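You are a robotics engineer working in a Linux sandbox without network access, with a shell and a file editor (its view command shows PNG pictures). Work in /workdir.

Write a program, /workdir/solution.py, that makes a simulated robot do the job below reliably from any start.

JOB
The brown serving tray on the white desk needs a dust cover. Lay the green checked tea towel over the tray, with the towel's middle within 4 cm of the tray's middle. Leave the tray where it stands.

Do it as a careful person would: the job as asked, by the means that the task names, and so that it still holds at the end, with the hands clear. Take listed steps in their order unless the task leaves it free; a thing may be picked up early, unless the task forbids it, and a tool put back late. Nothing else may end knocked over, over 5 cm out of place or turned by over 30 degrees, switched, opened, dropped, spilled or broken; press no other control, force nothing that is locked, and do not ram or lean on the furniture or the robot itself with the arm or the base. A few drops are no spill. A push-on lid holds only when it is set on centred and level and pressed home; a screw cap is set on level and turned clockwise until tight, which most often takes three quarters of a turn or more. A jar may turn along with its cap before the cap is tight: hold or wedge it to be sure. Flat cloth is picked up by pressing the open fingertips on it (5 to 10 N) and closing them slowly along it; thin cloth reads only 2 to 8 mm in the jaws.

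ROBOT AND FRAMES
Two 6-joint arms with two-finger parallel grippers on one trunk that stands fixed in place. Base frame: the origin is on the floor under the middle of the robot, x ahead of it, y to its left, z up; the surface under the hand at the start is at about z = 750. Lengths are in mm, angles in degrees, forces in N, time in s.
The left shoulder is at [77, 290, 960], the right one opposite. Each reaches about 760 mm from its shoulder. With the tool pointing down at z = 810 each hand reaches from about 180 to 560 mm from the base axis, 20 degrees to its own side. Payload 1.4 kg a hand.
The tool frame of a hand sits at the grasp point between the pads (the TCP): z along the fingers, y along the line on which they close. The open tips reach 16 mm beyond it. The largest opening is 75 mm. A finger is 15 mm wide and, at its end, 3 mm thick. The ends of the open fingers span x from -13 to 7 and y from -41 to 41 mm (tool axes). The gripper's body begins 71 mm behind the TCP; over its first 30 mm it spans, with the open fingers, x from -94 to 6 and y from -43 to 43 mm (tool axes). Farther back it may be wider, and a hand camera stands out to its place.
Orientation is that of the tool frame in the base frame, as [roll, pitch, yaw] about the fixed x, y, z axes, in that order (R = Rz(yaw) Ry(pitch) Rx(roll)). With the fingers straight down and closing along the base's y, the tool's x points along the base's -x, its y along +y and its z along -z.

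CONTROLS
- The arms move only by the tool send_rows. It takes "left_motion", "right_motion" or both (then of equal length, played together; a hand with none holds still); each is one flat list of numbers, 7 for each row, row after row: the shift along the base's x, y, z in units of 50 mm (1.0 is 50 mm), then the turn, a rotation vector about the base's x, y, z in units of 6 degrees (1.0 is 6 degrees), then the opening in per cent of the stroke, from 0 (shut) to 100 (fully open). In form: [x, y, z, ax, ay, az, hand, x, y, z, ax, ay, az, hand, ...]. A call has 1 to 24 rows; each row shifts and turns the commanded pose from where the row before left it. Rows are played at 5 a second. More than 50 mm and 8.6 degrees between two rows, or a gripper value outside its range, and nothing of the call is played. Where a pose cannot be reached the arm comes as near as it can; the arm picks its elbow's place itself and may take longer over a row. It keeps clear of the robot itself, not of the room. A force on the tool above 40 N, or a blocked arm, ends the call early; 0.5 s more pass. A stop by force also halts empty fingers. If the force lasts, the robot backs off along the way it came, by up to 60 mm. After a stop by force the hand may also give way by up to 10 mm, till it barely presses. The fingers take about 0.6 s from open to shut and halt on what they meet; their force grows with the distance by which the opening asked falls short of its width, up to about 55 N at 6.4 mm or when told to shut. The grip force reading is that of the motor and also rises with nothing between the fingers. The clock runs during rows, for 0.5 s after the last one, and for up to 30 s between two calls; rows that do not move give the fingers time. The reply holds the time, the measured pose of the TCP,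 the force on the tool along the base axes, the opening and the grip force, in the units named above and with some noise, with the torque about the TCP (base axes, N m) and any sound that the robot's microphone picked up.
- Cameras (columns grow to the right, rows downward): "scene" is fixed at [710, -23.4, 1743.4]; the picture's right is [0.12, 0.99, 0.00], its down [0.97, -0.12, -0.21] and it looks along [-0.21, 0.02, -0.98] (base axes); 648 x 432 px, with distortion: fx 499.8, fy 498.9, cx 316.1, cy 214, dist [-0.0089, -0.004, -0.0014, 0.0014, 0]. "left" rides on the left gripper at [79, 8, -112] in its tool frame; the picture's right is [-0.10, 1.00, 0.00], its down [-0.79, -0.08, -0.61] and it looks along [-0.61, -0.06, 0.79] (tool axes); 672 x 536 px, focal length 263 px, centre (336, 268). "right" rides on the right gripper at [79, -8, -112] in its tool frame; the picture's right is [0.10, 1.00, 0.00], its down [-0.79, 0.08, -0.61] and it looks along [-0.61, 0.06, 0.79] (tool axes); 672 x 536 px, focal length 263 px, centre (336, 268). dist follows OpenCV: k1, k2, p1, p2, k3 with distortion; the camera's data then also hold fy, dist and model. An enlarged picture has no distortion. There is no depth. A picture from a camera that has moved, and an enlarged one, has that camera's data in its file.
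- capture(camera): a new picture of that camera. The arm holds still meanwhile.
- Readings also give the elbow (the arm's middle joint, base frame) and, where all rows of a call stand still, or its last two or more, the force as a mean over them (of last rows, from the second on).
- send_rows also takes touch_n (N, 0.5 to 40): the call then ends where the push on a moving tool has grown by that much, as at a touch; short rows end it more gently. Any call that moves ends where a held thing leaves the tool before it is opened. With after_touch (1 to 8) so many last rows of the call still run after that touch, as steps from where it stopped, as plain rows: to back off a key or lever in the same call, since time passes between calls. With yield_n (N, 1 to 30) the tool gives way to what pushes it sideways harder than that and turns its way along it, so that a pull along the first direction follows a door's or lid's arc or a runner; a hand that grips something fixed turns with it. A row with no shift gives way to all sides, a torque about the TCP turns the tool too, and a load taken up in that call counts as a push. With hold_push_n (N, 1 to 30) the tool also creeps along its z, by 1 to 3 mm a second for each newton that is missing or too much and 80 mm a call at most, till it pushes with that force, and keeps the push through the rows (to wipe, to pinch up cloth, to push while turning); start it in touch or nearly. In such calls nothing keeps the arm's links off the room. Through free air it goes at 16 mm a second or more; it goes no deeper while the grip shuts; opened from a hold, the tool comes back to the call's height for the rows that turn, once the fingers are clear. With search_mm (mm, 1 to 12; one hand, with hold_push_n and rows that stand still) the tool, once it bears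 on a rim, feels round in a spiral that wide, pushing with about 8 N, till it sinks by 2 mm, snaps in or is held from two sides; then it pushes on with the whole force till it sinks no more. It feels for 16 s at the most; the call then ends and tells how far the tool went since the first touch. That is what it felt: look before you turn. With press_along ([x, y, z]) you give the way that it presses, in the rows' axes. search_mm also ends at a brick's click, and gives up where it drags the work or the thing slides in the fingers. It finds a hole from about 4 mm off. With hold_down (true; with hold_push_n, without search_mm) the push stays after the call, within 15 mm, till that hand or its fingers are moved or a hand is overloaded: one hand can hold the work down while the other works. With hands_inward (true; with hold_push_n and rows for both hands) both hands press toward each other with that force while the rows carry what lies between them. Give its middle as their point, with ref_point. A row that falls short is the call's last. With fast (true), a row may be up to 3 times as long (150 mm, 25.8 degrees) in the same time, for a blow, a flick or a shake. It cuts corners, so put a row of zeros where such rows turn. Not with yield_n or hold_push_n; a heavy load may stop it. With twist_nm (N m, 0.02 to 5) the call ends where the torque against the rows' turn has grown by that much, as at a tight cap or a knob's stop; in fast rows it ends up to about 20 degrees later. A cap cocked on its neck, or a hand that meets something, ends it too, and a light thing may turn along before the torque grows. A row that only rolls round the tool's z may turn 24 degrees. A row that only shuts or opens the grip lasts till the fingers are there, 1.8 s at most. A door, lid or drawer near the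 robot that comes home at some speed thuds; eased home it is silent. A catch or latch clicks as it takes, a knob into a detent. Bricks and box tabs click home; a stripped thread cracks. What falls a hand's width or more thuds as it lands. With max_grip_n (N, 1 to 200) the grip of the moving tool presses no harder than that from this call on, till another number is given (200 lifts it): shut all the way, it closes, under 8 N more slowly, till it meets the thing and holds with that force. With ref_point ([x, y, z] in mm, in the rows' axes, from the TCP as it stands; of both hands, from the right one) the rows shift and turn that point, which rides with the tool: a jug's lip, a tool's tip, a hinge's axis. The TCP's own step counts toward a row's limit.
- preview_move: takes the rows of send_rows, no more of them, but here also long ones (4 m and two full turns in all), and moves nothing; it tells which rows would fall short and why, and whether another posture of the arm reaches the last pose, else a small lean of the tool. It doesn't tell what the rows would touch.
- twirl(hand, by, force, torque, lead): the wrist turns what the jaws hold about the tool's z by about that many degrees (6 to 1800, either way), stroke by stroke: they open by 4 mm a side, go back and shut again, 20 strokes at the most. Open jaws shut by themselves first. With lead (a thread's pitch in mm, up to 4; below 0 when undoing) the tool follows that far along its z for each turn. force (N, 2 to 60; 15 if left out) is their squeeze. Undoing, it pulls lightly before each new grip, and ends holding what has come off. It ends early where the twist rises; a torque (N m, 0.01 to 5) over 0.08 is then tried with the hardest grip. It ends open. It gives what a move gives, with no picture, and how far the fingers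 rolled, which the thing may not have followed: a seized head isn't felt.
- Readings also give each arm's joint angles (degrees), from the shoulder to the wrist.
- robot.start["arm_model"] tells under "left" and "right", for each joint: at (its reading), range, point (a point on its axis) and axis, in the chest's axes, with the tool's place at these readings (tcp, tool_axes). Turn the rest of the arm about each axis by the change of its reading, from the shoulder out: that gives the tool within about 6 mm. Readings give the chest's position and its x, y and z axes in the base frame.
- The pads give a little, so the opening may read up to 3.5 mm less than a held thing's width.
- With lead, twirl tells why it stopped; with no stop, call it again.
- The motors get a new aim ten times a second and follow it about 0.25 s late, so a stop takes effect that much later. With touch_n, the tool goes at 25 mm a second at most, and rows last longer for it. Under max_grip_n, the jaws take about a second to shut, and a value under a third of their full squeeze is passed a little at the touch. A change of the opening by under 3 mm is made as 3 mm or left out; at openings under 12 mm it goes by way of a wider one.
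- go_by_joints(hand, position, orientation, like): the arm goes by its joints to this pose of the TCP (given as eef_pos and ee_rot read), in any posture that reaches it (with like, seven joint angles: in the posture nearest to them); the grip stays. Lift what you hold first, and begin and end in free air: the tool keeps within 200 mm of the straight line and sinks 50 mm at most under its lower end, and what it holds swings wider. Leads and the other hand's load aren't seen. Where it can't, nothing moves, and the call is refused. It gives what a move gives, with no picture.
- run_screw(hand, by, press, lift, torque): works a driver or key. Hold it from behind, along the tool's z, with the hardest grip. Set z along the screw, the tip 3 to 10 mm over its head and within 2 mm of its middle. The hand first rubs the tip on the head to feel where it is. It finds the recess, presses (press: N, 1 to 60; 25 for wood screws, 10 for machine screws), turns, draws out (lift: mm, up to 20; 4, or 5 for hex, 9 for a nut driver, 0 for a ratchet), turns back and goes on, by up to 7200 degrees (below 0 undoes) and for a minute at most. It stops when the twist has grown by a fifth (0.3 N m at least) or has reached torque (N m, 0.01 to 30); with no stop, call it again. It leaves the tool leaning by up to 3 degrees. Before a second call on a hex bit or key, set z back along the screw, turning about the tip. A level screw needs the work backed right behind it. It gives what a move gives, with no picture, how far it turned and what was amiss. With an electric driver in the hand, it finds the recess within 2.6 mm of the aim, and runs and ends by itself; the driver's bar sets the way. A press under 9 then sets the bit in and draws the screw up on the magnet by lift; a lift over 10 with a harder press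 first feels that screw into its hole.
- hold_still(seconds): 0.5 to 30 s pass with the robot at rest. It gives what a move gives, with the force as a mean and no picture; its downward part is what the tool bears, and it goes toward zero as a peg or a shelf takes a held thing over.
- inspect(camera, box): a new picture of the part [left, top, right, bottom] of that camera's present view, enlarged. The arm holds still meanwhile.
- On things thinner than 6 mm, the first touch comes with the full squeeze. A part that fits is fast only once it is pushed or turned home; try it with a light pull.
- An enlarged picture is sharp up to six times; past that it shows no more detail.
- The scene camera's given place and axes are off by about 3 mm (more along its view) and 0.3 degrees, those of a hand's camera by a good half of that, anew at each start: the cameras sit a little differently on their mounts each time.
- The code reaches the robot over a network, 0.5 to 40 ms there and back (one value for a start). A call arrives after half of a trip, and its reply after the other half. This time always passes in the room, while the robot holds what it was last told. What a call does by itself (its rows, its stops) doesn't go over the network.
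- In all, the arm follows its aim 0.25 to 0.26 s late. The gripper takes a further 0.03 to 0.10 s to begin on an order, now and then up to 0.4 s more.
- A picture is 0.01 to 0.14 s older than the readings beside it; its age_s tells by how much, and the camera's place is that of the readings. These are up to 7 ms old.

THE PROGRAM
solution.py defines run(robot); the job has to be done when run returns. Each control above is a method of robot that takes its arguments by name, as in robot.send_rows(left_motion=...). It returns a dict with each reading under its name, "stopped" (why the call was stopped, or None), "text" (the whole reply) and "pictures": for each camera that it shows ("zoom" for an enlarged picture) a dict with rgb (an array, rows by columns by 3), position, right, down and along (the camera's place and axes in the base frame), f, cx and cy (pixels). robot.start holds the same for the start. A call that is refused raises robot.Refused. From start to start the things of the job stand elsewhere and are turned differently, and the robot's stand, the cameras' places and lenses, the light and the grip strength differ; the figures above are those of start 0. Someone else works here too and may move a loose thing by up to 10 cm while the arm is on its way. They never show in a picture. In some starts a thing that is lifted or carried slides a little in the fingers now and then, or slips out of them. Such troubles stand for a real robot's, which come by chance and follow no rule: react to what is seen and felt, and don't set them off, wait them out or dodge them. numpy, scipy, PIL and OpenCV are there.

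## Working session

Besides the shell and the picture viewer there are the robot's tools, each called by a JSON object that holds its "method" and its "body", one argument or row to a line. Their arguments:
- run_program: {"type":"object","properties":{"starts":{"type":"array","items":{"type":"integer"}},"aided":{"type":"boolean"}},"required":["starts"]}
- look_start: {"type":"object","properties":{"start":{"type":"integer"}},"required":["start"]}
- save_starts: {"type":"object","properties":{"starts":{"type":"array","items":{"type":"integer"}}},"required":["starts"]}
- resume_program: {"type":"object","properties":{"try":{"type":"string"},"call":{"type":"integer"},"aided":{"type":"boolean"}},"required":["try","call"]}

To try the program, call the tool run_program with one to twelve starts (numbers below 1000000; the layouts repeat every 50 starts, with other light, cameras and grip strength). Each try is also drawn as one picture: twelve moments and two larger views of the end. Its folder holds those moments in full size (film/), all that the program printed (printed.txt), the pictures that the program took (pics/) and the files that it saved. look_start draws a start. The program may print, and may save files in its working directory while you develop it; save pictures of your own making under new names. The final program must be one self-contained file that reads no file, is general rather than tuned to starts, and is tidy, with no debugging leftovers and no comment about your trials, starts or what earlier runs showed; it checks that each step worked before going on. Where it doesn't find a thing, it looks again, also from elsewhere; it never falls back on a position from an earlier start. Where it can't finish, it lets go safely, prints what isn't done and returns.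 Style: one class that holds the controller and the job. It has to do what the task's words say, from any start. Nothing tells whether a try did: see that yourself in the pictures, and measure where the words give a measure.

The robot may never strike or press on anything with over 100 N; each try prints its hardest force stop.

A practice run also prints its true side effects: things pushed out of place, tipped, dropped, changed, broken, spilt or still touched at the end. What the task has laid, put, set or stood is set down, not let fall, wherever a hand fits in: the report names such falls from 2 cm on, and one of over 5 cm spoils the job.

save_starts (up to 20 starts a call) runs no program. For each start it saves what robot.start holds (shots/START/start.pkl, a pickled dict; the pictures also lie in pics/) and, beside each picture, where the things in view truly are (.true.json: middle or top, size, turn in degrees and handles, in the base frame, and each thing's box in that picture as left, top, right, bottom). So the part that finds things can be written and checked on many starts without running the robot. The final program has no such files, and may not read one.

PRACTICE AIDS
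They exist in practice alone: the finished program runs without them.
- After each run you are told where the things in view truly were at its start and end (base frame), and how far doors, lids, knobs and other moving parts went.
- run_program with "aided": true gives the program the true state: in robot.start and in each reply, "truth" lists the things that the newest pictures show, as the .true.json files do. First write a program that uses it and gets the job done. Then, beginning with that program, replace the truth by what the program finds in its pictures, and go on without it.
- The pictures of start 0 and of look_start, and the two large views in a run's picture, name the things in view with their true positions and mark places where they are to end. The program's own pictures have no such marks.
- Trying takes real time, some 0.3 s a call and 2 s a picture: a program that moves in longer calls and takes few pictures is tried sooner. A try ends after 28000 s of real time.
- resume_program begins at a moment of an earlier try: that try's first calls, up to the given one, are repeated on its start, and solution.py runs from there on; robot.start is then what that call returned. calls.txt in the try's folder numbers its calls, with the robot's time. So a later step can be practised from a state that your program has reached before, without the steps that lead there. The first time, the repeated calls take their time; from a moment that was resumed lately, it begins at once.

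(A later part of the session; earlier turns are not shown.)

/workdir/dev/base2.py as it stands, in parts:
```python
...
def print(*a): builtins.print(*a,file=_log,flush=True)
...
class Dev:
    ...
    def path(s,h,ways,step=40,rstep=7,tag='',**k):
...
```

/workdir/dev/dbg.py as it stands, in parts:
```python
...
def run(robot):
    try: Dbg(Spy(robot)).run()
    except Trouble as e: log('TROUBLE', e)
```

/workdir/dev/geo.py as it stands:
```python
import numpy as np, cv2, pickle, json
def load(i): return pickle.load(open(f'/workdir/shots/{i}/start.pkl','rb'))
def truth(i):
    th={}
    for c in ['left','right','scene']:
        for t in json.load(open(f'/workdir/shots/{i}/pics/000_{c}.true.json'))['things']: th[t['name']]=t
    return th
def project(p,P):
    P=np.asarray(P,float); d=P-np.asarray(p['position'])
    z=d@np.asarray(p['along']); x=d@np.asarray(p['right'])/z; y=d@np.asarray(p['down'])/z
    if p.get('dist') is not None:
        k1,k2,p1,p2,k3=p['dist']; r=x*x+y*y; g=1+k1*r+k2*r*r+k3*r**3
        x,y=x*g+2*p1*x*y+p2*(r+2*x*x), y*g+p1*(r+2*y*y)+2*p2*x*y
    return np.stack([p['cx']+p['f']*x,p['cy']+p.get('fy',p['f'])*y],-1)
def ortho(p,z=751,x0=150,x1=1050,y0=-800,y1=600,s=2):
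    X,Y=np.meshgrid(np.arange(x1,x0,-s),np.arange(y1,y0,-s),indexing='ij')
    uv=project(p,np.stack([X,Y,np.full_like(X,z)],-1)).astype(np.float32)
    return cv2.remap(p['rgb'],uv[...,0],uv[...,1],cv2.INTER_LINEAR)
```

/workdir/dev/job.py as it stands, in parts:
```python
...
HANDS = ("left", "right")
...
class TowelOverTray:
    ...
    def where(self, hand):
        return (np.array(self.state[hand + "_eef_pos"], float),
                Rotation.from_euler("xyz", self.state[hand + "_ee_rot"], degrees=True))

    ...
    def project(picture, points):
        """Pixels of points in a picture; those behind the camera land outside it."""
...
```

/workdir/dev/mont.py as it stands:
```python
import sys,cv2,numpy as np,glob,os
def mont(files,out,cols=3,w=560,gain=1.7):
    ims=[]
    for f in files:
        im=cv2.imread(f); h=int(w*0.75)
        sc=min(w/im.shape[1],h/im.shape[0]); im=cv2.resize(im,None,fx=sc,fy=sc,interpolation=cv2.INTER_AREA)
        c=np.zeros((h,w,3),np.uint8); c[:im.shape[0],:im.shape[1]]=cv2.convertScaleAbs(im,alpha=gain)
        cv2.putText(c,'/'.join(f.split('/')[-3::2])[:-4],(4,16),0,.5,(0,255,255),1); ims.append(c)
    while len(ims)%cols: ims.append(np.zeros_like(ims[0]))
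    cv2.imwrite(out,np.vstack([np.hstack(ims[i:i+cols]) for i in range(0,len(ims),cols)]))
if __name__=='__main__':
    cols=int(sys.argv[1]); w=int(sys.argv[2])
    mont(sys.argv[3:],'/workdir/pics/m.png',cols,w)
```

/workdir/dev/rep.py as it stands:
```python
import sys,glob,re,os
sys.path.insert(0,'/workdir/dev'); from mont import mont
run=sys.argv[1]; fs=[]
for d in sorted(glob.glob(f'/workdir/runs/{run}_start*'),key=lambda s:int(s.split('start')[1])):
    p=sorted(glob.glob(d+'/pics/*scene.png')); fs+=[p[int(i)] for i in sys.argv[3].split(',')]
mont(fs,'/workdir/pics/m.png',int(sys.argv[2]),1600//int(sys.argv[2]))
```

```bash
cd /workdir && sed -n 312,352p dev/job.py; cat runs/016_start21/log.txt | cut -c1-220; echo; cat runs/016_start7/log.txt | cut -c1-220
```

```text
    def find_wall(self):
        """The x of the dark gap between desk and wall, or None where it is out of view."""
        picture = self.views[0][0]
        level = self.from_above(picture, np.log(picture["rgb"].astype(np.float32).mean(-1) + 2), DESK_Z, np.nan)
        level[morph((self.towel_map() > 0) | (self.desk_map(DESK_Z) == BROWN), cv2.MORPH_DILATE, 20)] = np.nan
        dips = np.minimum(level[:-16], level[16:]) - level[8:-8]
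        for x, dip in zip(GRID[8:-8, 0, 0], dips):
            dip = dip[np.isfinite(dip)]
            if x > self.tray.place[0] and len(dip) > 50 and np.median(dip) > 0.25:
                return x
        return None

    def find(self, name, fit, hand, place):
        """Find a thing in the scene picture; failing that, look again and from both hands."""
        for retry in (None, "scene", hand, OTHER[hand]):
            if retry == "scene":
                self.look()
            elif retry:
                self.look_with(retry, np.array(place) if retry == hand else np.array([550.0, 0.0]))
            found = fit()
            if found:
                return found
        raise Trouble(f"the {name} was not found")

    def fit_tray(self):
        found = self.fit_box(self.tray_map(), TRAY_SIZE, TRAY_ROUNDING)
        return found if found.match > 0.85 and found.seen > 0.5 else None

    def fit_towel(self):
        found = self.fit_box(self.towel_map(), TOWEL_SIZE)
        return found if found.match > 0.3 and found.seen > 0.5 else None

    def locate_corner(self, guess, hand, within=45):
        """Look for a corner anew, since the cloth may have shifted; hand is a free one."""
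        self.look()
        corner = self.fit_corner(guess, within) or self.fit_corner(guess, 130)
        if corner is None:
            self.look_with(hand, guess.place)
            corner = self.fit_corner(guess, 130)
        if corner is None:
            raise Trouble("a corner of the towel was not found")
 park t=2.4 l [ 230.  428. 1001.] err=[-0. -2.  1.] F=[-0. -2. -2.] w=74.9 gf=0.0 tilt=10
 park t=2.4 r [ 228. -428. 1000.] err=[-2.  2. -0.] F=[-2.  4. -4.] w=74.9 gf=0.1 tilt=10
   towel [500, 221, 751] [[287, 357, 752], [300, 62, 751], [716, 85, 754], [698, 382, 752]] open 0.99
plan 0.798 -1 296.0 n 15 [ 698. -193.] [ 389. -276.] run 320 slack 0
plan 0.982 -1 418.0 n 20 [ 697. -190.] [ 462. -275.] run 250 slack 0
plan 0.992 1 418.0 n 25 [ 372. -327.] [ 640. -202.] run 295 slack 0
 touch t=7.2 l [626. 130. 833.] err=[6. 5. 9.] F=[-6.  2.  0.] w=18.7 gf=0.0 tilt=31
 touch t=8.8 l [617. 126. 768.] err=[-3.  1. -3.] F=[ 0. -0.  2.] w=18.7 gf=0.0 tilt=30
 touch t=9.5 l [618. 125. 763.] err=[-2. -1. -3.] F=[-7.  2.  3.] w=18.7 gf=0.0 tilt=30
PRESS t=12.0 l [588. 136. 762.]  F=[ 9. -3.  4.] w=18.7 gf=0.1 tilt=31
 rise t=13.3 l [548. 149. 776.] err=[-40.  12. -40.] F=[ 2. -2. -2.] w=18.7 gf=0.1 tilt=21
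 fetch t=14.5 l [548. 150. 859.] err=[ 0.  1. -1.] F=[-7.  1. -2.] w=18.7 gf=0.2 tilt=19
 fetch t=16.6 l [360. 352. 926.] err=[5. 0. 6.] F=[ 6. -0.  1.] w=18.7 gf=0.1 tilt=1
   towel [490, 221, 753] [[287, 357, 752], [302, 60, 751], [633, 73, 754], [699, 363, 752]] open 0.9
corner [627.5  70. ] 478 guess [656. 106.] 498 off 6
 touch t=19.0 l [597. 123. 831.] err=[-4.  2.  6.] F=[ 4. -3.  1.] w=52.6 gf=0.2 tilt=26
 touch t=20.5 l [600. 121. 776.] err=[-0. -1.  4.] F=[-6.  3.  2.] w=52.6 gf=0.0 tilt=26
 touch t=21.2 l [599. 122. 765.] err=[-2.  0. -1.] F=[-12.   4.   2.] w=52.6 gf=0.2 tilt=26
PRESS t=29.7 l [622. 112. 760.]  F=[ 3. -1.  9.] w=1.8 gf=57.0 tilt=36
 rise t=31.0 l [590. 123. 764.] err=[-32.  11. -51.] F=[ 3. -1. -0.] w=1.8 gf=57.5 tilt=28
 make_room t=33.5 l [561. 285. 830.] err=[ -8.   2. -10.] F=[10. -0. -2.] w=1.8 gf=56.7 tilt=25
   towel [480, 246, 761] [[289, 358, 752], [315, 62, 751], [604, 264, 808], [699, 335, 752]] open 0.64
corner [310.  60.] 418 guess [295.  60.] 408 off 5
 touch t=37.1 r [324. 100. 827.] err=[2. 0. 2.] F=[-5. -9. -0.] w=52.9 gf=0.1 tilt=21
 touch t=38.4 r [323. 101. 777.] err=[1. 1. 5.] F=[-1. -4.  2.] w=52.9 gf=0.1 tilt=20
 touch t=39.1 r [325. 104. 777.] err=[ 3.  5. 10.] F=[3. 4. 6.] w=52.9 gf=0.1 tilt=21
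PRESS t=44.5 r [325. 114. 776.]  F=[ 1.  2. 10.] w=2.5 gf=56.9 tilt=23
 rise t=45.8 r [314.  91. 788.] err=[-11. -23. -44.] F=[-2. -1. -2.] w=2.5 gf=57.4 tilt=18
 hang t=51.1 l [ 438.  213. 1070.] err=[-2.  2.  2.] F=[-0.  1. -0.] w=1.8 gf=56.5 tilt=39
 hang t=51.1 r [ 442. -107. 1075.] err=[2. 4. 7.] F=[3. 4. 3.] w=2.5 gf=57.3 tilt=39
   towel [442, 63, 940] [[478, -127, 790], [458, -124, 1064], [474, 240, 1056], [395, 208, 819]] open 0.13
plan 0.992 1 418.0 n 25 [ 372. -327.] [ 640. -202.] run 295 slack 0
  NOTE left hand out of reach, approached as far as the arm can: row 21 (row 21: joint 6 at its end (1 is at the shoulder); short by 5.0 mm and 7.0 degrees)
  NOTE left hand out of reach, approached as far as the arm can: row 1 (row 1: joint 6 at its end (1 is at the shoulder); short by 4.0 mm and 7.0 degrees)
 lay t=57.1 l [ 330. -112. 1070.] err=[26. 68.  2.] F=[ 1. -1.  1.] w=1.8 gf=57.4 tilt=39
 lay t=57.1 r [ 439. -420. 1070.] err=[-1. 53.  2.] F=[-4.  1. -1.] w=2.5 gf=56.8 tilt=40
  NOTE left hand out of reach, approached as far as the arm can: row 1 (row 1: joint 6 at its end (1 is at the shoulder); short by 4.0 mm and 7.0 degrees)
 lay t=57.8 l [ 331. -112. 1070.] err=[27. 69.  2.] F=[ 1. -2.  2.] w=1.8 gf=56.5 tilt=39
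 lay t=57.8 r [ 440. -424. 1070.] err=[-0. 49.  2.] F=[-2.  1. -3.] w=2.5 gf=57.0 tilt=40
  NOTE left hand out of reach, approached as far as the arm can: row 1 (row 1: joint 6 at its end (1 is at the shoulder); short by 5.0 mm and 7.0 degrees)
 lay t=58.5 l [ 332. -111. 1070.] err=[27. 69.  2.] F=[ 1. -2.  1.] w=1.8 gf=57.1 tilt=39
 lay t=58.5 r [ 440. -425. 1070.] err=[-0. 48.  2.] F=[0. 2. 2.] w=2.5 gf=56.8 tilt=40
TROUBLE an arm did not get where it was sent

 park t=2.4 l [233. 431. 997.] err=[ 3.  1. -3.] F=[-0. -0. -3.] w=75.0 gf=0.0 tilt=9
 park t=2.4 r [ 227. -431. 1000.] err=[-3. -1. -0.] F=[-3.  4. -5.] w=75.0 gf=0.2 tilt=10
   towel [600, 171, 751] [[387, 307, 752], [400, 12, 751], [816, 35, 754], [798, 331, 752]] open 0.99
plan -0.131 -1 296.0 n 25 [ 737. -149.] [ 597. -214.] run 155 slack 0
plan 0.554 1 418.0 n 10 [ 477. -210.] [ 767. -159.] run 295 slack 70
 touch t=7.0 l [600.  78. 832.] err=[-2.  2.  8.] F=[-12.   4.  -0.] w=19.0 gf=0.0 tilt=33
 touch t=8.6 l [607.  74. 778.] err=[ 5. -2.  7.] F=[-5.  2.  3.] w=19.0 gf=0.1 tilt=33
 touch t=9.4 l [608.  73. 777.] err=[ 6. -3. 11.] F=[-11.   5.   5.] w=19.0 gf=0.1 tilt=34
PRESS t=14.1 l [490. 131. 771.]  F=[ 3. -1. 10.] w=19.0 gf=0.2 tilt=23
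 rise t=15.4 l [435. 154. 785.] err=[-55.  23. -41.] F=[ 6. -2. -2.] w=19.0 gf=0.1 tilt=10
 fetch t=16.4 l [434. 156. 861.] err=[-1.  2.  1.] F=[ 3. -1. -0.] w=19.0 gf=0.0 tilt=20
 fetch t=18.1 l [355. 350. 923.] err=[-0. -2.  3.] F=[-4. -0. -2.] w=19.0 gf=0.1 tilt=0
   towel [484, 201, 754] [[345, 391, 752], [297, 103, 720], [559, -3, 754], [727, 244, 752]] open 0.85
corner [722.5 195. ] 508 guess [662. 117.] 498 off 49
 touch t=20.5 l [644. 229. 823.] err=[ 6.  5. -0.] F=[-14.   2.  -1.] w=19.0 gf=0.1 tilt=30
 touch t=21.8 l [639. 223. 777.] err=[ 1. -1.  6.] F=[7. 0. 2.] w=19.0 gf=0.0 tilt=31
 touch t=22.5 l [641. 224. 776.] err=[ 2. -1. 11.] F=[ 3. -1.  2.] w=19.0 gf=0.2 tilt=31
PRESS t=24.6 l [622. 228. 775.]  F=[ 2. -1.  6.] w=19.0 gf=0.1 tilt=33
 rise t=26.0 l [579. 233. 786.] err=[-43.   5. -44.] F=[ 8. -2. -2.] w=19.0 gf=0.1 tilt=23
 fetch t=26.9 l [580. 232. 862.] err=[ 2. -0.  2.] F=[-7.  1. -1.] w=19.0 gf=0.2 tilt=21
 fetch t=28.8 l [363. 352. 923.] err=[8. 0. 3.] F=[6. 0. 1.] w=19.0 gf=0.1 tilt=0
   towel [482, 202, 755] [[345, 392, 752], [297, 103, 719], [571, -2, 754], [681, 272, 752]] open 0.8
corner [687.5 260. ] 548 guess [680. 204.] 508 off 13
 touch t=31.0 l [619. 254. 830.] err=[-3.  4.  6.] F=[-14.   1.  -0.] w=52.0 gf=0.1 tilt=26
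 touch t=32.4 l [622. 249. 776.] err=[-0. -0.  5.] F=[-10.   1.   0.] w=52.0 gf=0.0 tilt=26
 touch t=33.1 l [626. 248. 775.] err=[ 3. -1.  9.] F=[-1. -0.  3.] w=52.0 gf=0.1 tilt=27
PRESS t=37.0 l [636. 245. 774.]  F=[ 1. -0.  9.] w=1.9 gf=59.6 tilt=32
 rise t=38.3 l [606. 248. 777.] err=[-30.   2. -52.] F=[ 1. -0. -1.] w=1.9 gf=59.9 tilt=25
 make_room t=39.2 l [607. 248. 792.] err=[1. 0. 2.] F=[-4.  1. -2.] w=1.9 gf=60.6 tilt=24
   towel [480, 205, 756] [[345, 392, 752], [297, 103, 720], [584, 12, 754], [654, 266, 755]] open 0.76
corner [385.   57.5] 443 guess [398.  15.] 408 off 99
 touch t=42.9 r [377.  96. 830.] err=[ 5. -3.  5.] F=[-6. -8.  0.] w=53.0 gf=0.1 tilt=21
 touch t=44.2 r [375. 102. 774.] err=[3. 3. 2.] F=[0. 2. 2.] w=53.0 gf=0.0 tilt=21
 touch t=45.4 r [374. 102. 770.] err=[2. 4. 3.] F=[2. 2. 4.] w=52.9 gf=0.1 tilt=21
PRESS t=50.9 r [379. 109. 769.]  F=[ 2.  1. 11.] w=2.0 gf=59.9 tilt=25
 rise t=52.2 r [363.  87. 780.] err=[-16. -22. -44.] F=[ 3.  4. -2.] w=2.0 gf=59.9 tilt=19
 hang t=57.4 l [ 444.  212. 1073.] err=[4. 1. 5.] F=[ 6. -1.  5.] w=2.0 gf=59.8 tilt=40
 hang t=57.4 r [ 436. -105. 1069.] err=[-4.  6.  1.] F=[4. 4. 3.] w=2.2 gf=60.4 tilt=39
   towel [451, 48, 972] [[433, -12, 795], [421, -152, 1000], [532, 88, 852], [493, 239, 1035]] open 0.23
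plan 0.554 1 418.0 n 10 [ 477. -210.] [ 767. -159.] run 295 slack 70
 lay t=61.4 l [ 447.  -54. 1071.] err=[-2. -2.  3.] F=[-6.  7. -5.] w=2.0 gf=60.1 tilt=41
 lay t=61.4 r [ 503. -370. 1072.] err=[-2. -1.  4.] F=[-1.  1. -1.] w=2.2 gf=59.9 tilt=41
 lay t=62.1 l [ 449.  -53. 1069.] err=[-0. -1.  1.] F=[-4.  3. -3.] w=2.0 gf=60.1 tilt=40
 lay t=62.1 r [ 505. -369. 1068.] err=[-0. -0. -0.] F=[-4.  1. -2.] w=2.2 gf=60.2 tilt=40
 lay t=71.0 l [737.  -1. 913.] err=[-2. -0. -2.] F=[-6.  2.  1.] w=2.0 gf=60.3 tilt=73
 lay t=71.0 r [ 796. -322.  920.] err=[ 1. -4.  5.] F=[-1. -1.  0.] w=2.2 gf=60.0 tilt=64
 lay t=73.7 l [741.   1. 812.] err=[1. 2. 2.] F=[-15.   5.   5.] w=2.0 gf=60.2 tilt=76
 lay t=73.7 r [ 796. -317.  809.] err=[ 1.  1. -1.] F=[-14.  -2.   4.] w=2.2 gf=60.3 tilt=64
 let_go t=82.2 l [702.  18. 839.] err=[  1.  -0. -16.] F=[12. -4. -6.] w=34.0 gf=0.1 tilt=76
 let_go t=82.2 r [ 756. -316.  844.] err=[  0.   1. -15.] F=[ 8.  1. -2.] w=34.2 gf=0.1 tilt=64
 let_go t=86.1 l [493. 178. 986.] err=[-0. -0.  6.] F=[-1.  1. -2.] w=34.0 gf=0.0 tilt=20
 let_go t=86.1 r [ 504. -371.  986.] err=[0. 3. 6.] F=[-7.  1. -5.] w=34.2 gf=0.1 tilt=19
 park t=88.6 l [ 230.  434. 1007.] err=[-0.  4.  7.] F=[5. 1. 3.] w=34.0 gf=0.0 tilt=11
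 park t=88.6 r [ 231. -432. 1006.] err=[ 1. -2.  6.] F=[4. 0. 0.] w=34.2 gf=0.1 tilt=11
   towel [786, -178, 766] [[668, -275, 781], [816, -348, 751], [699, -144, 755], [776, 38, 751]] open 0.37
RESULT seen [9. 0.] cover 0.648 true [20.  7.] |21| open 0.37 way 1 w 418.0 n 10 al/ac 21,3
```

```bash
cd /workdir && python3 - <<'E'
import pickle,numpy as np
s=pickle.load(open('shots/0/start.pkl','rb'))
for h in ('left','right'):
    print(h, s['arm_model'][h])
print([k for k in s])
E
cat dev/tab.py; python3 dev/tab.py; cat dev/t_plan.py; ls runs/016_start7 runs/016_start7/*/
```

```text
left {'at': [30.84, 15.19, 0.0, 83.92, 80.58, 89.59, 30.67], 'range': [[-148.0, 173.0], [-88.0, 118.0], [0.0, 0.0], [2.0, 175.0], [-88.0, 88.0], [2.0, 178.0], [-118.0, 118.0]], 'point': [[60.0, 300.0, -40.9], [77.2, 289.7, 0.0], [77.2, 289.7, 0.0], [136.6, 254.3, 254.8], [352.4, 125.4, 275.2], [386.7, 105.0, 201.4], [352.8, 124.9, 165.9]], 'axis': [[0.0, 0.0, -1.0], [0.5126, 0.8586, 0.0], [0.0, 0.0, 0.0], [0.5126, 0.8586, 0.0], [0.5126, 0.8586, 0.0], [0.8586, -0.5126, 0.0054], [-0.001, 0.0089, 1.0]], 'slides': [False, False, False, False, False, False, False], 'tcp': [308.9, 123.9, 34.9], 'tool_axes': [[-1.0, 0.0028, -0.001], [0.0028, 1.0, -0.0088], [0.001, -0.0089, -1.0]]}
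right {'at': [25.7, 28.08, 0.0, 81.01, 70.69, 90.29, 25.56], 'range': [[-148.0, 173.0], [-88.0, 118.0], [0.0, 0.0], [2.0, 175.0], [-88.0, 88.0], [2.0, 178.0], [-118.0, 118.0]], 'point': [[60.0, -300.0, -40.9], [78.0, -291.3, 0.0], [78.0, -291.3, 0.0], [190.0, -237.4, 232.9], [416.3, -128.5, 209.5], [452.1, -111.2, 135.6], [416.8, -128.5, 100.2]], 'axis': [[0.0, 0.0, 1.0], [-0.4337, 0.901, 0.0], [0.0, 0.0, 0.0], [-0.4337, 0.901, 0.0], [-0.4337, 0.901, 0.0], [-0.901, -0.4337, -0.0038], [0.0056, -0.0029, -1.0]], 'slides': [False, False, False, False, False, False, False], 'tcp': [373.5, -129.0, -31.1], 'tool_axes': [[-1.0, -0.0025, -0.0056], [-0.0025, 1.0, -0.0029], [0.0056, -0.0029, -1.0]]}
['stopped', 'text', 'clock', 'left_eef_pos', 'left_ee_rot', 'left_wrist_force', 'left_moment', 'left_width', 'left_finger_force', 'left_joint angles', 'left_elbow', 'right_eef_pos', 'right_ee_rot', 'right_wrist_force', 'right_moment', 'right_width', 'right_finger_force', 'right_joint angles', 'right_elbow', 'chest position', 'chest axes', 'pictures', 'arm_model']
import sys; sys.path.insert(0,'dev')
from geo import *
import math
rows=[]
for i in range(50):
    t=truth(i); T=np.array(t['tray']['top'][:2]); y=(t['tray']['yaw']+90)%180-90
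    c=t['tea towel']['centre']
    sp=[v for k,v in t.items() if 'sponge' in k]
    s=np.round(sp[0].get('centre',sp[0].get('top'))[:2]) if sp else None
    r=T-[60,-300]; l=T-[60,300]
    rows.append((np.hypot(*r),i,T.round(),round(y),round(np.hypot(*r)),round(math.degrees(math.atan2(r[1],r[0]))),round(np.hypot(*l)),round(math.degrees(math.atan2(l[1],l[0]))),np.round(c[:2]),s))
for r in sorted(rows,key=lambda r:r[0]): print(*r[1:])
16 [ 375. -230.] -11 323 13 617 -59 [500. 171.] [ 400. -436.]
49 [ 374. -196.] 40 331 18 587 -58 [500. 221.] [ 298. -500.]
28 [ 404. -258.] -68 347 7 656 -58 [500. 271.] None
44 [ 395. -211.] -47 347 15 611 -57 [550. 271.] [ 450. -528.]
4 [ 404. -186.] 74 362 18 595 -55 [500. 221.] [ 400. -432.]
11 [ 415. -185.] -16 373 18 601 -54 [550. 221.] [ 383. -500.]
35 [ 435. -228.] 47 382 11 648 -55 [550. 171.] None
5 [ 407. -136.] 42 384 25 557 -51 [500. 221.] None
20 [ 445. -400.] -5 398 -15 799 -61 [500. 221.] None
1 [ 434. -147.] -41 404 22 583 -50 [550. 221.] [ 346. -500.]
15 [396. -68.] 88 408 35 498 -48 [550. 271.] None
26 [ 457. -195.] -64 411 15 635 -51 [550. 221.] None
13 [ 439. -135.] 21 413 24 577 -49 [550. 271.] None
38 [ 434. -116.] -82 417 26 559 -48 [600. 221.] None
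42 [ 477. -237.] 20 422 9 680 -52 [550. 171.] None
34 [ 482. -251.] -20 425 7 694 -53 [600. 271.] None
30 [ 491. -260.] 88 433 5 707 -52 [550. 271.] None
17 [ 473. -154.] -26 438 19 614 -48 [600. 221.] [ 441. -500.]
10 [ 497. -380.] 13 444 -10 808 -57 [500. 171.] [ 400. -587.]
33 [ 503. -244.] 85 447 7 702 -51 [550. 171.] None
39 [ 498. -202.] -3 449 13 666 -49 [500. 271.] None
47 [ 503. -224.] 75 449 10 686 -50 [550. 221.] [ 309. -500.]
22 [ 522. -255.] -78 464 6 722 -50 [550. 171.] [ 450. -595.]
25 [477. -95.] 16 465 26 574 -43 [550. 221.] [ 371. -500.]
9 [ 502. -156.] 56 465 18 635 -46 [600. 221.] [ 414. -500.]
18 [ 531. -376.] 39 477 -9 824 -55 [550. 221.] [ 450. -624.]
29 [ 536. -218.] -76 483 10 703 -47 [550. 171.] None
32 [ 527. -449.] 11 490 -18 883 -58 [600. 171.] None
8 [ 538. -172.] 67 495 15 672 -45 [550. 171.] [ 450. -518.]
27 [ 550. -217.] -34 497 10 712 -47 [600. 271.] None
31 [ 536. -150.] -40 499 17 655 -43 [550. 221.] None
21 [ 556. -239.] -58 500 7 732 -47 [500. 221.] None
36 [ 561. -315.] -5 501 -2 793 -51 [600. 271.] [ 500. -494.]
2 [ 542. -125.] -49 513 20 643 -41 [500. 221.] [ 400. -405.]
46 [ 570. -227.] -7 515 8 733 -46 [500. 271.] [ 400. -481.]
45 [ 591. -275.] -22 532 3 783 -47 [600. 221.] None
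40 [ 596. -178.] -32 550 13 718 -42 [500. 271.] [ 400. -409.]
41 [ 608. -194.] 39 558 11 738 -42 [500. 221.] None
14 [ 630. -271.] -81 571 3 807 -45 [600. 221.] [ 500. -543.]
24 [ 617. -470.] 88 582 -17 950 -54 [550. 221.] None
3 [ 653. -265.] 21 594 3 819 -44 [550. 171.] None
0 [ 655. -194.] 33 604 10 773 -40 [550. 221.] None
6 [ 663. -342.] -48 604 -4 881 -47 [550. 171.] None
43 [644. -94.] 66 619 19 704 -34 [550. 271.] None
12 [ 673. -188.] 45 623 10 784 -39 [600. 271.] None
19 [ 693. -185.] -17 643 10 797 -37 [550. 171.] None
48 [ 707. -243.] -72 650 5 845 -40 [600. 171.] None
37 [ 689. -138.] -71 650 14 766 -35 [550. 271.] None
23 [ 714. -136.] 61 674 14 786 -34 [550. 271.] None
7 [ 766. -185.] -81 715 9 857 -34 [600. 171.] None
import sys,time; sys.path.insert(0,'dev')
from geo import load,truth
from job import *
class R: pass
for i in range(50):
    r=R(); r.start=load(i); t=truth(i); j=TowelOverTray(r); t0=time.time()
    j.tray=Fit(np.array(t['tray']['top'][:2]),t['tray']['yaw'],1,1); c=np.array(t['tea towel']['centre'][:2]); j.wall=c[0]+305
    j.fit_corner=lambda *a:None
    h,p=j.choose_hold(Fit(c,3.,1,1))
    C=p.end-p.way*(p.length/2-52)*ray(p.heading)
    print(i,j.tray.place,round(wrap(j.tray.angle,180)),'SL'[int(p.width>300)],p.way,'n',p.heading,'sc %.2f'%p.score,'off',(C-j.tray.place).round(),'run',round(norm(p.end-p.start)),p.slack,end=' | ' if i%2==0 else '\n')
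print(time.time()-t0)
runs/016_start7:
calls.txt
film
film.png
log.txt
pics
printed.txt
solution.py

runs/016_start7/film/:
00_0s.png
01_9s.png
02_14s.png
03_25s.png
04_37s.png
05_39s.png
06_51s.png
07_57s.png
08_64s.png
09_81s.png
10_86s.png
11_89s.png

runs/016_start7/pics/:
000_left.json
000_left.png
000_right.json
000_right.png
000_scene.json
000_scene.png
002_scene.json
002_scene.png
012_scene.json
012_scene.png
021_scene.json
021_scene.png
029_scene.json
029_scene.png
039_scene.json
039_scene.png
054_scene.json
054_scene.png
```

```bash
cd /workdir && python3 dev/mont.py 3 530 runs/016_start7/pics/0{02,12,21,29,39,54}_scene.png
```

```text
(no output)
```

View /workdir/pics/m.png

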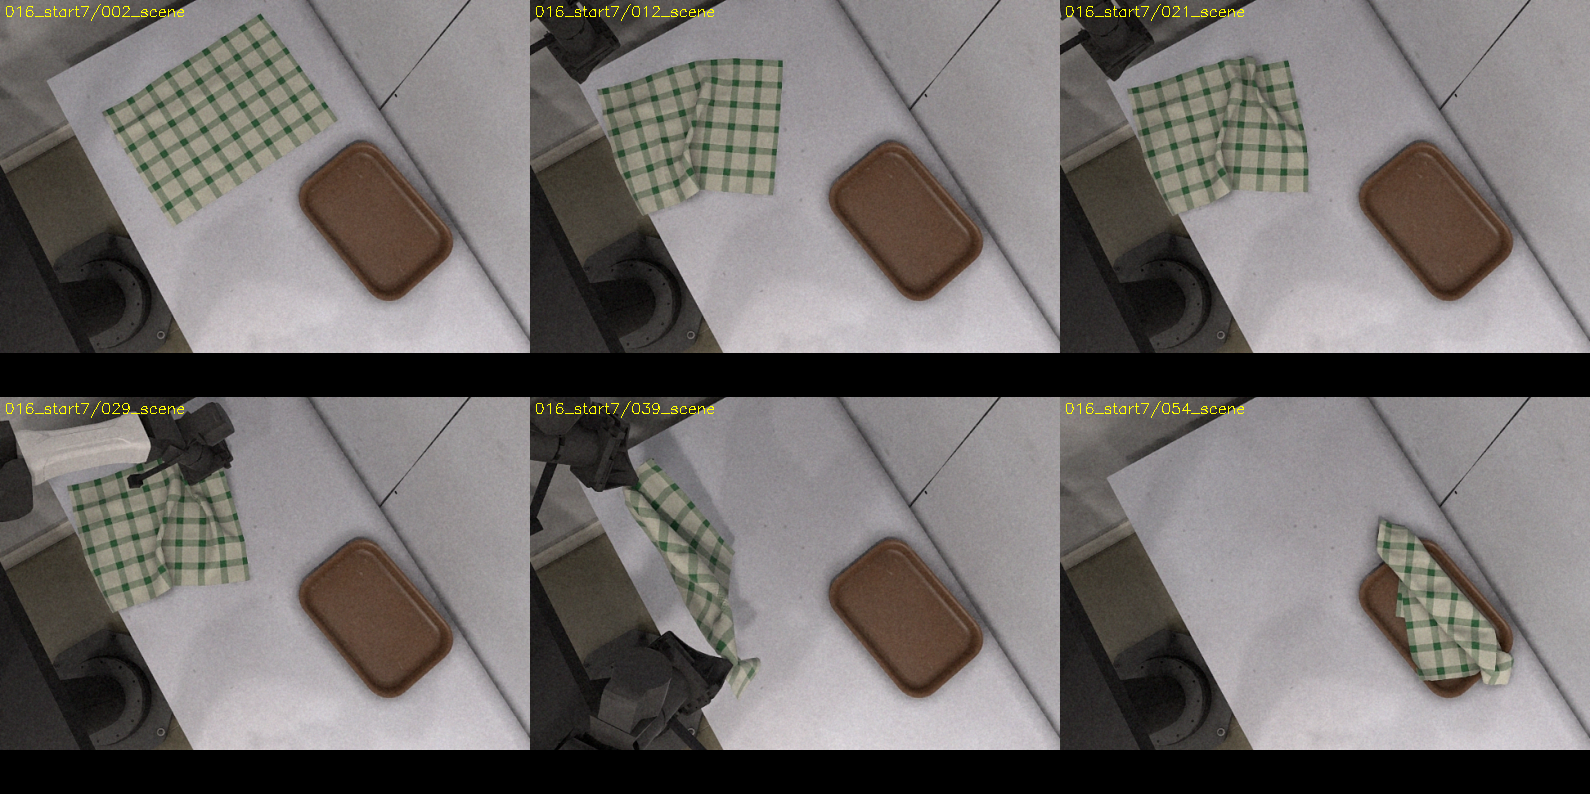

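View /workdir/runs/016_start7/film.png

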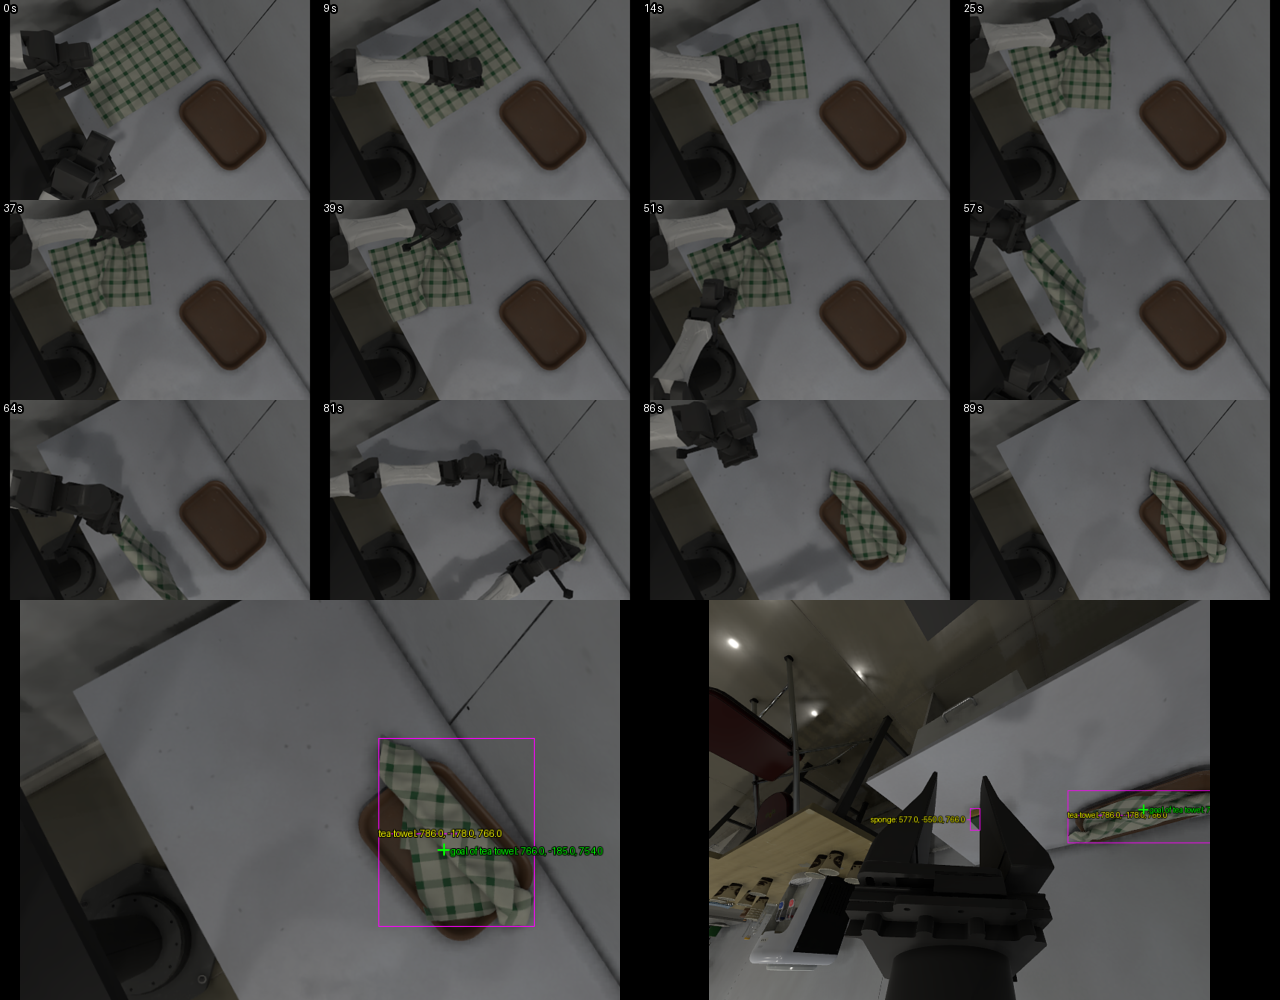

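```bash
cd /workdir && cat > dev/fin.py <<'E'
# final scene pictures of a run, cropped round the tray: fin.py RUN cols [index]
import sys,glob,json,cv2,numpy as np,re
sys.path.insert(0,'/workdir/dev'); from geo import truth
run=sys.argv[1]; cols=int(sys.argv[2]); idx=[int(i) for i in sys.argv[3].split(',')] if len(sys.argv)>3 else [-1]
ims=[]; W=1600//cols
for d in sorted(glob.glob(f'/workdir/runs/{run}_start*'),key=lambda s:int(s.split('start')[1])):
  n=int(d.split('start')[1]); T=np.array(truth(n%50)['tray']['top'][:2])
  for i in idx:
    f=sorted(glob.glob(d+'/pics/*scene.png'))[i]; j=json.load(open(f[:-3]+'json')); im=cv2.imread(f)
    g=np.linspace(-290,290,W); X,Y=np.meshgrid(T[0]-g,T[1]-g,indexing='ij'); P=np.dstack([X,Y,np.full(X.shape,765.)])-j['position']
    dep=P@np.array(j['along']); u=j['cx']+j['f']*(P@np.array(j['right']))/dep; v=j['cy']+j.get('fy',j['f'])*(P@np.array(j['down']))/dep
    o=cv2.remap(im,u.astype('f4'),v.astype('f4'),cv2.INTER_CUBIC); o=cv2.convertScaleAbs(o,alpha=190/max(np.percentile(o,90),1))
    cv2.putText(o,str(n),(4,18),0,.6,(0,0,255),2); cv2.drawMarker(o,(W//2,W//2),(0,0,255),0,10); ims.append(o)
while len(ims)%cols: ims.append(np.zeros_like(ims[0]))
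cv2.imwrite('/workdir/pics/m.png',np.vstack([np.hstack(ims[i:i+cols]) for i in range(0,len(ims),cols)]))
E
cat runs/016_start7/pics/054_scene.json | head -c 600; python3 dev/fin.py 016 4
```

```text
{"position": [519.9, -128.8, 1753.6], "right": [0.863, -0.5052, 0.0], "down": [-0.4979, -0.8505, -0.1695], "along": [0.0856, 0.1463, -0.9855], "f": 589.0, "cx": 316.1, "cy": 214.0, "fy": 587.8, "dist": [-0.0089, -0.004, -0.0014, 0.0014, 0], "model": "radial", "age_s": 0.101}
```

View /workdir/pics/m.png

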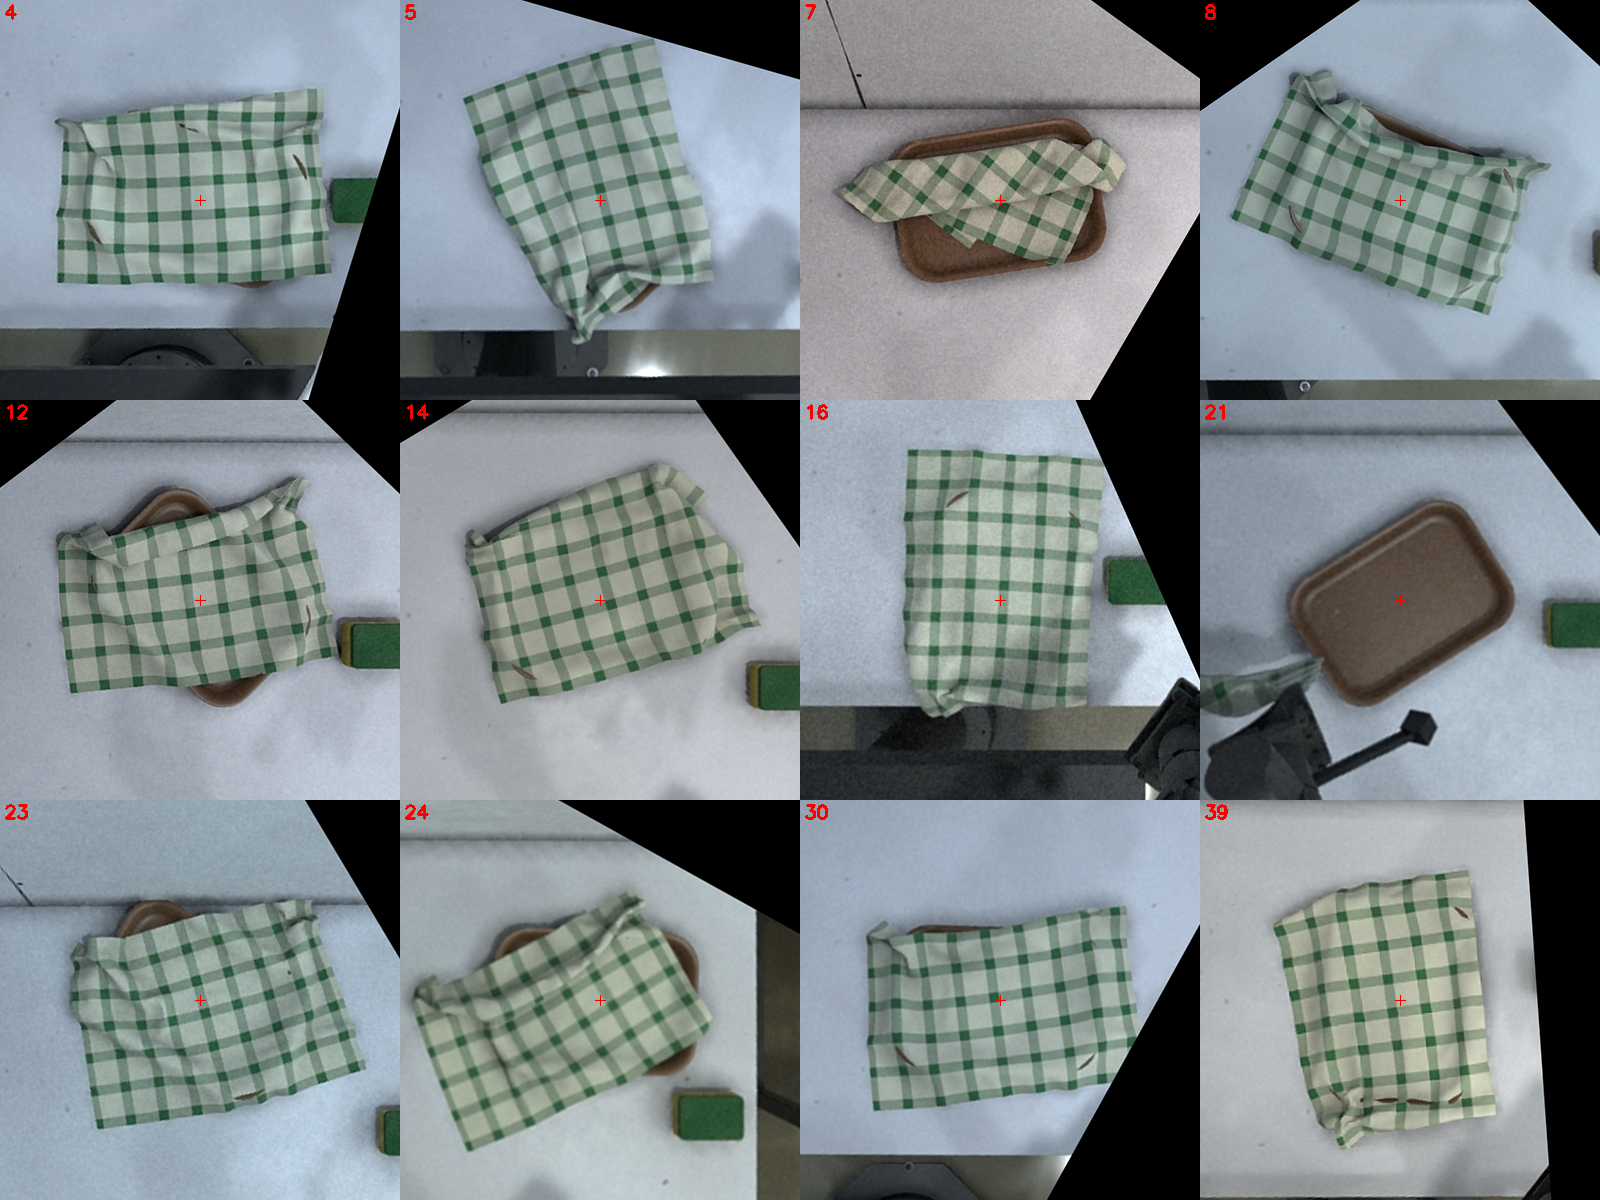

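```bash
cd /workdir && sed -i 's/try: Dbg(Spy(robot)).run()/try: globals().get("X", Dbg)(Spy(robot)).run()/' dev/dbg.py && cat > dev/x1.py <<'E'
class X(Dbg):
    def snap(s,*cams):
        for c in cams: s.robot.capture(camera=c)
    def zoom(s):
        p=s.views[0][0]; px=s.project(p,np.array([s.where(h)[0] for h in HANDS])); c=px.mean(0); r=max(abs(px-c).max()+70,120)
        s.robot.inspect(camera='scene',box=[int(max(c[0]-r,0)),int(max(c[1]-r*.8,0)),int(min(c[0]+r,647)),int(min(c[1]+r*.8,431))])
    def touch(s,h,place,op,*a,**k):
        r=super().touch(h,place,op,*a,**k)
        if op>30: s.snap(h)
        return r
    def pinch(s,h,c):
        r=super().pinch(h,c); s.snap(h); return r
    def hang(s,p):
        r=super().hang(p); s.snap(*HANDS); s.zoom(); return r
    def let_go(s,*h):
        s.snap(*HANDS); s.zoom(); super().let_go(*h)
E
cat dev/job.py dev/dbg.py dev/x1.py > solution.py
```

```text
(no output)
```

{"method": "run_program", "body": {
  "starts": [8],
  "aided": true
}}

```text
start 8: the program ran to its end; ended at 84 s after 45 calls; force stops 0; side effects: none; picture: runs/017_start8/film.png
truly, at the start (base frame, mm): tea towel middle [550.0, 171.0, 751.0], its own corners [[337.0, 307.0, 752.0], [350.0, 12.0, 751.0], [766.0, 35.0, 754.0], [748.0, 332.0, 752.0]], 99% lying open; tray top [538.0, -172.0, 754.0], turned -113.0 degrees; serving tray middle [538.0, -172.0, 761.0], turned -113.0 degrees; sponge middle [450.0, -518.0, 766.0]
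truly, at the end (base frame, mm): tea towel middle [548.0, -162.0, 764.0], its own corners [[350.0, -307.0, 752.0], [600.0, -380.0, 751.0], [708.0, -28.0, 751.0], [495.0, 75.0, 752.0]], 76% lying open; tray top [538.0, -172.0, 754.0], turned -113.0 degrees; sponge middle [450.0, -518.0, 766.0]
The towel's middle is 16 mm from the tray's and 97% of the tray is covered.
```

```bash
cd /workdir && ls runs/017_start8/pics/*.png | tr '\n' ' '; cat runs/017_start8/log.txt | cut -c1-170; python3 dev/mont.py 4 480 $(ls runs/017_start8/pics/*.png | grep -v 000_ | grep -v scene) $(ls runs/017_start8/pics/*scene.png | tail -2)
```

```text
runs/017_start8/pics/000_left.png runs/017_start8/pics/000_right.png runs/017_start8/pics/000_scene.png runs/017_start8/pics/002_scene.png runs/017_start8/pics/012_scene.png runs/017_start8/pics/016_left.png runs/017_start8/pics/020_left.png runs/017_start8/pics/022_scene.png runs/017_start8/pics/027_right.png runs/017_start8/pics/031_right.png runs/017_start8/pics/034_left.png runs/017_start8/pics/035_right.png runs/017_start8/pics/036_zoom.png runs/017_start8/pics/037_scene.png runs/017_start8/pics/046_left.png runs/017_start8/pics/047_right.png runs/017_start8/pics/048_zoom.png runs/017_start8/pics/055_scene.png  park t=2.2 l [231. 432. 998.] err=[ 1.  2. -2.] F=[ 2.  0. -1.] w=74.9 gf=0.1 tilt=10
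 park t=2.2 r [ 229. -430.  997.] err=[-1.  0. -3.] F=[ 2.  1. -2.] w=74.9 gf=0.0 tilt=10
   towel [550, 171, 751] [[337, 307, 752], [350, 12, 751], [766, 35, 754], [748, 332, 752]] open 0.99
plan 0.912 -1 296.0 n 20 [747. -95.] [ 395. -224.] run 375 slack 0
plan 0.98 -1 418.0 n -5 [ 726. -186.] [ 447. -162.] run 280 slack 0
plan 0.988 1 418.0 n -15 [ 350. -118.] [ 635. -195.] run 295 slack 0
 touch t=7.2 l [604.  69. 833.] err=[ 3. -2.  9.] F=[ 7. -2.  1.] w=18.5 gf=0.1 tilt=33
 touch t=8.7 l [600.  71. 774.] err=[-1. -0.  4.] F=[-6.  2.  2.] w=18.5 gf=0.0 tilt=32
 touch t=9.5 l [603.  69. 774.] err=[ 3. -2.  8.] F=[-12.   5.   4.] w=18.5 gf=0.1 tilt=33
PRESS t=13.2 l [528. 110. 771.]  F=[ 6. -4.  7.] w=18.5 gf=0.5 tilt=29
 rise t=14.5 l [472. 135. 777.] err=[-56.  25. -49.] F=[ 7. -4. -2.] w=18.5 gf=0.0 tilt=16
 fetch t=15.6 l [470. 140. 859.] err=[-2.  5. -1.] F=[ 7. -3. -2.] w=18.5 gf=0.2 tilt=19
 fetch t=17.6 l [355. 349. 922.] err=[-0. -3.  2.] F=[-1. -1. -2.] w=18.5 gf=0.1 tilt=1
   towel [500, 176, 757] [[325, 307, 752], [355, 12, 751], [580, 9, 754], [727, 268, 752]] open 0.76
corner [595.   12.5] 473 guess [654.  91.] 498 off 15
 touch t=20.2 l [579.  65. 835.] err=[ 5. -1. 10.] F=[ 8. -3.  2.] w=52.5 gf=0.0 tilt=26
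 touch t=21.7 l [573.  67. 774.] err=[-1.  1.  2.] F=[-1.  1.  3.] w=52.5 gf=0.0 tilt=24
 touch t=22.5 l [577.  65. 774.] err=[ 3. -1.  7.] F=[ 4. -1.  4.] w=52.5 gf=0.1 tilt=25
   towel [501, 175, 757] [[325, 307, 752], [354, 12, 751], [586, 7, 754], [728, 269, 752]] open 0.76
PRESS t=30.9 l [588.  58. 772.]  F=[ 3. -1. 11.] w=5.6 gf=11.7 tilt=30
 rise t=32.2 l [564.  70. 774.] err=[-24.  11. -53.] F=[-3.  1. -0.] w=5.6 gf=10.4 tilt=24
   towel [498, 170, 757] [[325, 307, 752], [354, 12, 751], [574, 32, 756], [725, 242, 752]] open 0.72
 make_room t=34.8 l [576. 231. 836.] err=[-8.  1. -4.] F=[-7.  1. -1.] w=5.2 gf=10.1 tilt=22
   towel [507, 191, 763] [[325, 307, 752], [356, 12, 751], [599, 211, 778], [724, 243, 752]] open 0.65
corner [362.5  10. ] 418 guess [352.  12.] 408 off 6
 touch t=38.2 r [370.  49. 830.] err=[-1. -2.  5.] F=[-6. -8.  0.] w=52.8 gf=0.0 tilt=20
 touch t=39.5 r [373.  54. 775.] err=[3. 4. 3.] F=[-2. -3.  2.] w=52.8 gf=0.0 tilt=20
 touch t=40.3 r [372.  52. 769.] err=[2. 2. 2.] F=[1. 1. 0.] w=52.8 gf=0.0 tilt=21
   towel [508, 191, 763] [[325, 307, 752], [357, 12, 751], [600, 210, 779], [724, 243, 752]] open 0.65
PRESS t=50.3 r [382.  58. 767.]  F=[ 0.  0. 10.] w=2.8 gf=7.1 tilt=25
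 rise t=51.6 r [360.  38. 780.] err=[-21. -20. -41.] F=[ 2.  1. -4.] w=1.8 gf=53.7 tilt=19
   towel [494, 182, 765] [[299, 280, 752], [343, 16, 758], [600, 210, 780], [709, 268, 752]] open 0.62
 hang t=56.2 l [ 444.  212. 1073.] err=[4. 1. 5.] F=[6. 0. 4.] w=5.2 gf=10.1 tilt=39
 hang t=56.2 r [ 440. -105. 1073.] err=[0. 6. 5.] F=[2. 3. 1.] w=1.8 gf=53.5 tilt=39
   towel [441, 61, 945] [[419, -146, 825], [461, -123, 1066], [476, 232, 1012], [452, 264, 819]] open 0.18
   towel [441, 61, 945] [[423, -146, 825], [461, -123, 1066], [475, 232, 1012], [453, 264, 819]] open 0.18
   towel [442, 61, 945] [[429, -145, 825], [461, -123, 1066], [475, 232, 1012], [454, 264, 819]] open 0.18
plan 0.988 1 418.0 n -15 [ 350. -118.] [ 635. -195.] run 295 slack 0
 lay t=59.4 l [ 388.   39. 1067.] err=[-4.  2. -1.] F=[-2.  2. -2.] w=5.6 gf=11.0 tilt=40
 lay t=59.4 r [ 314. -273. 1073.] err=[5. 1. 5.] F=[1. 2. 2.] w=1.8 gf=54.3 tilt=41
 lay t=60.1 l [ 393.   35. 1070.] err=[ 1. -2.  2.] F=[-6.  3. -5.] w=5.6 gf=11.1 tilt=40
 lay t=60.1 r [ 308. -276. 1068.] err=[-0. -2.  0.] F=[ 0. -2. -0.] w=1.8 gf=53.8 tilt=40
 lay t=69.5 l [677. -42. 822.] err=[-0. -2. 12.] F=[-5.  2.  2.] w=5.6 gf=10.8 tilt=51
 lay t=69.5 r [ 592. -350.  812.] err=[-2.  0.  2.] F=[-11.   1.  -0.] w=1.8 gf=53.3 tilt=14
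 lay t=70.5 l [677. -38. 809.] err=[-0.  1. -1.] F=[-0.  0.  2.] w=5.6 gf=10.8 tilt=50
 lay t=70.5 r [ 593. -350.  812.] err=[-0.  0.  2.] F=[-5.  1.  1.] w=1.8 gf=54.3 tilt=14
   towel [548, -162, 768] [[353, -309, 752], [607, -381, 800], [708, -28, 751], [496, 75, 752]] open 0.75
   towel [548, -162, 768] [[353, -309, 752], [607, -381, 800], [708, -28, 751], [496, 75, 752]] open 0.75
 let_go t=78.4 l [644. -20. 847.] err=[ -3.   1. -20.] F=[ 8. -4. -2.] w=33.6 gf=0.1 tilt=48
 let_go t=78.4 r [ 578. -350.  870.] err=[ -4.  -1. -15.] F=[ 9.  0. -1.] w=33.9 gf=0.1 tilt=13
 let_go t=82.0 l [482. 142. 988.] err=[1. 1. 8.] F=[10. -3.  4.] w=33.6 gf=0.1 tilt=19
 let_go t=82.0 r [ 442. -388.  989.] err=[7. 1. 9.] F=[4. 0. 1.] w=33.9 gf=0.0 tilt=21
 park t=84.5 l [ 235.  431. 1005.] err=[5. 1. 5.] F=[ 0. -2. -2.] w=33.6 gf=0.1 tilt=11
 park t=84.5 r [ 229. -432. 1004.] err=[-1. -2.  4.] F=[ 2. -2.  2.] w=33.9 gf=0.1 tilt=10
   towel [548, -162, 764] [[350, -307, 752], [600, -380, 751], [708, -28, 751], [495, 75, 752]] open 0.76
RESULT seen [-4. 15.] cover 0.975 true [10. 10.] |14| open 0.76 way 1 w 418.0 n -15 al/ac 7,12
```

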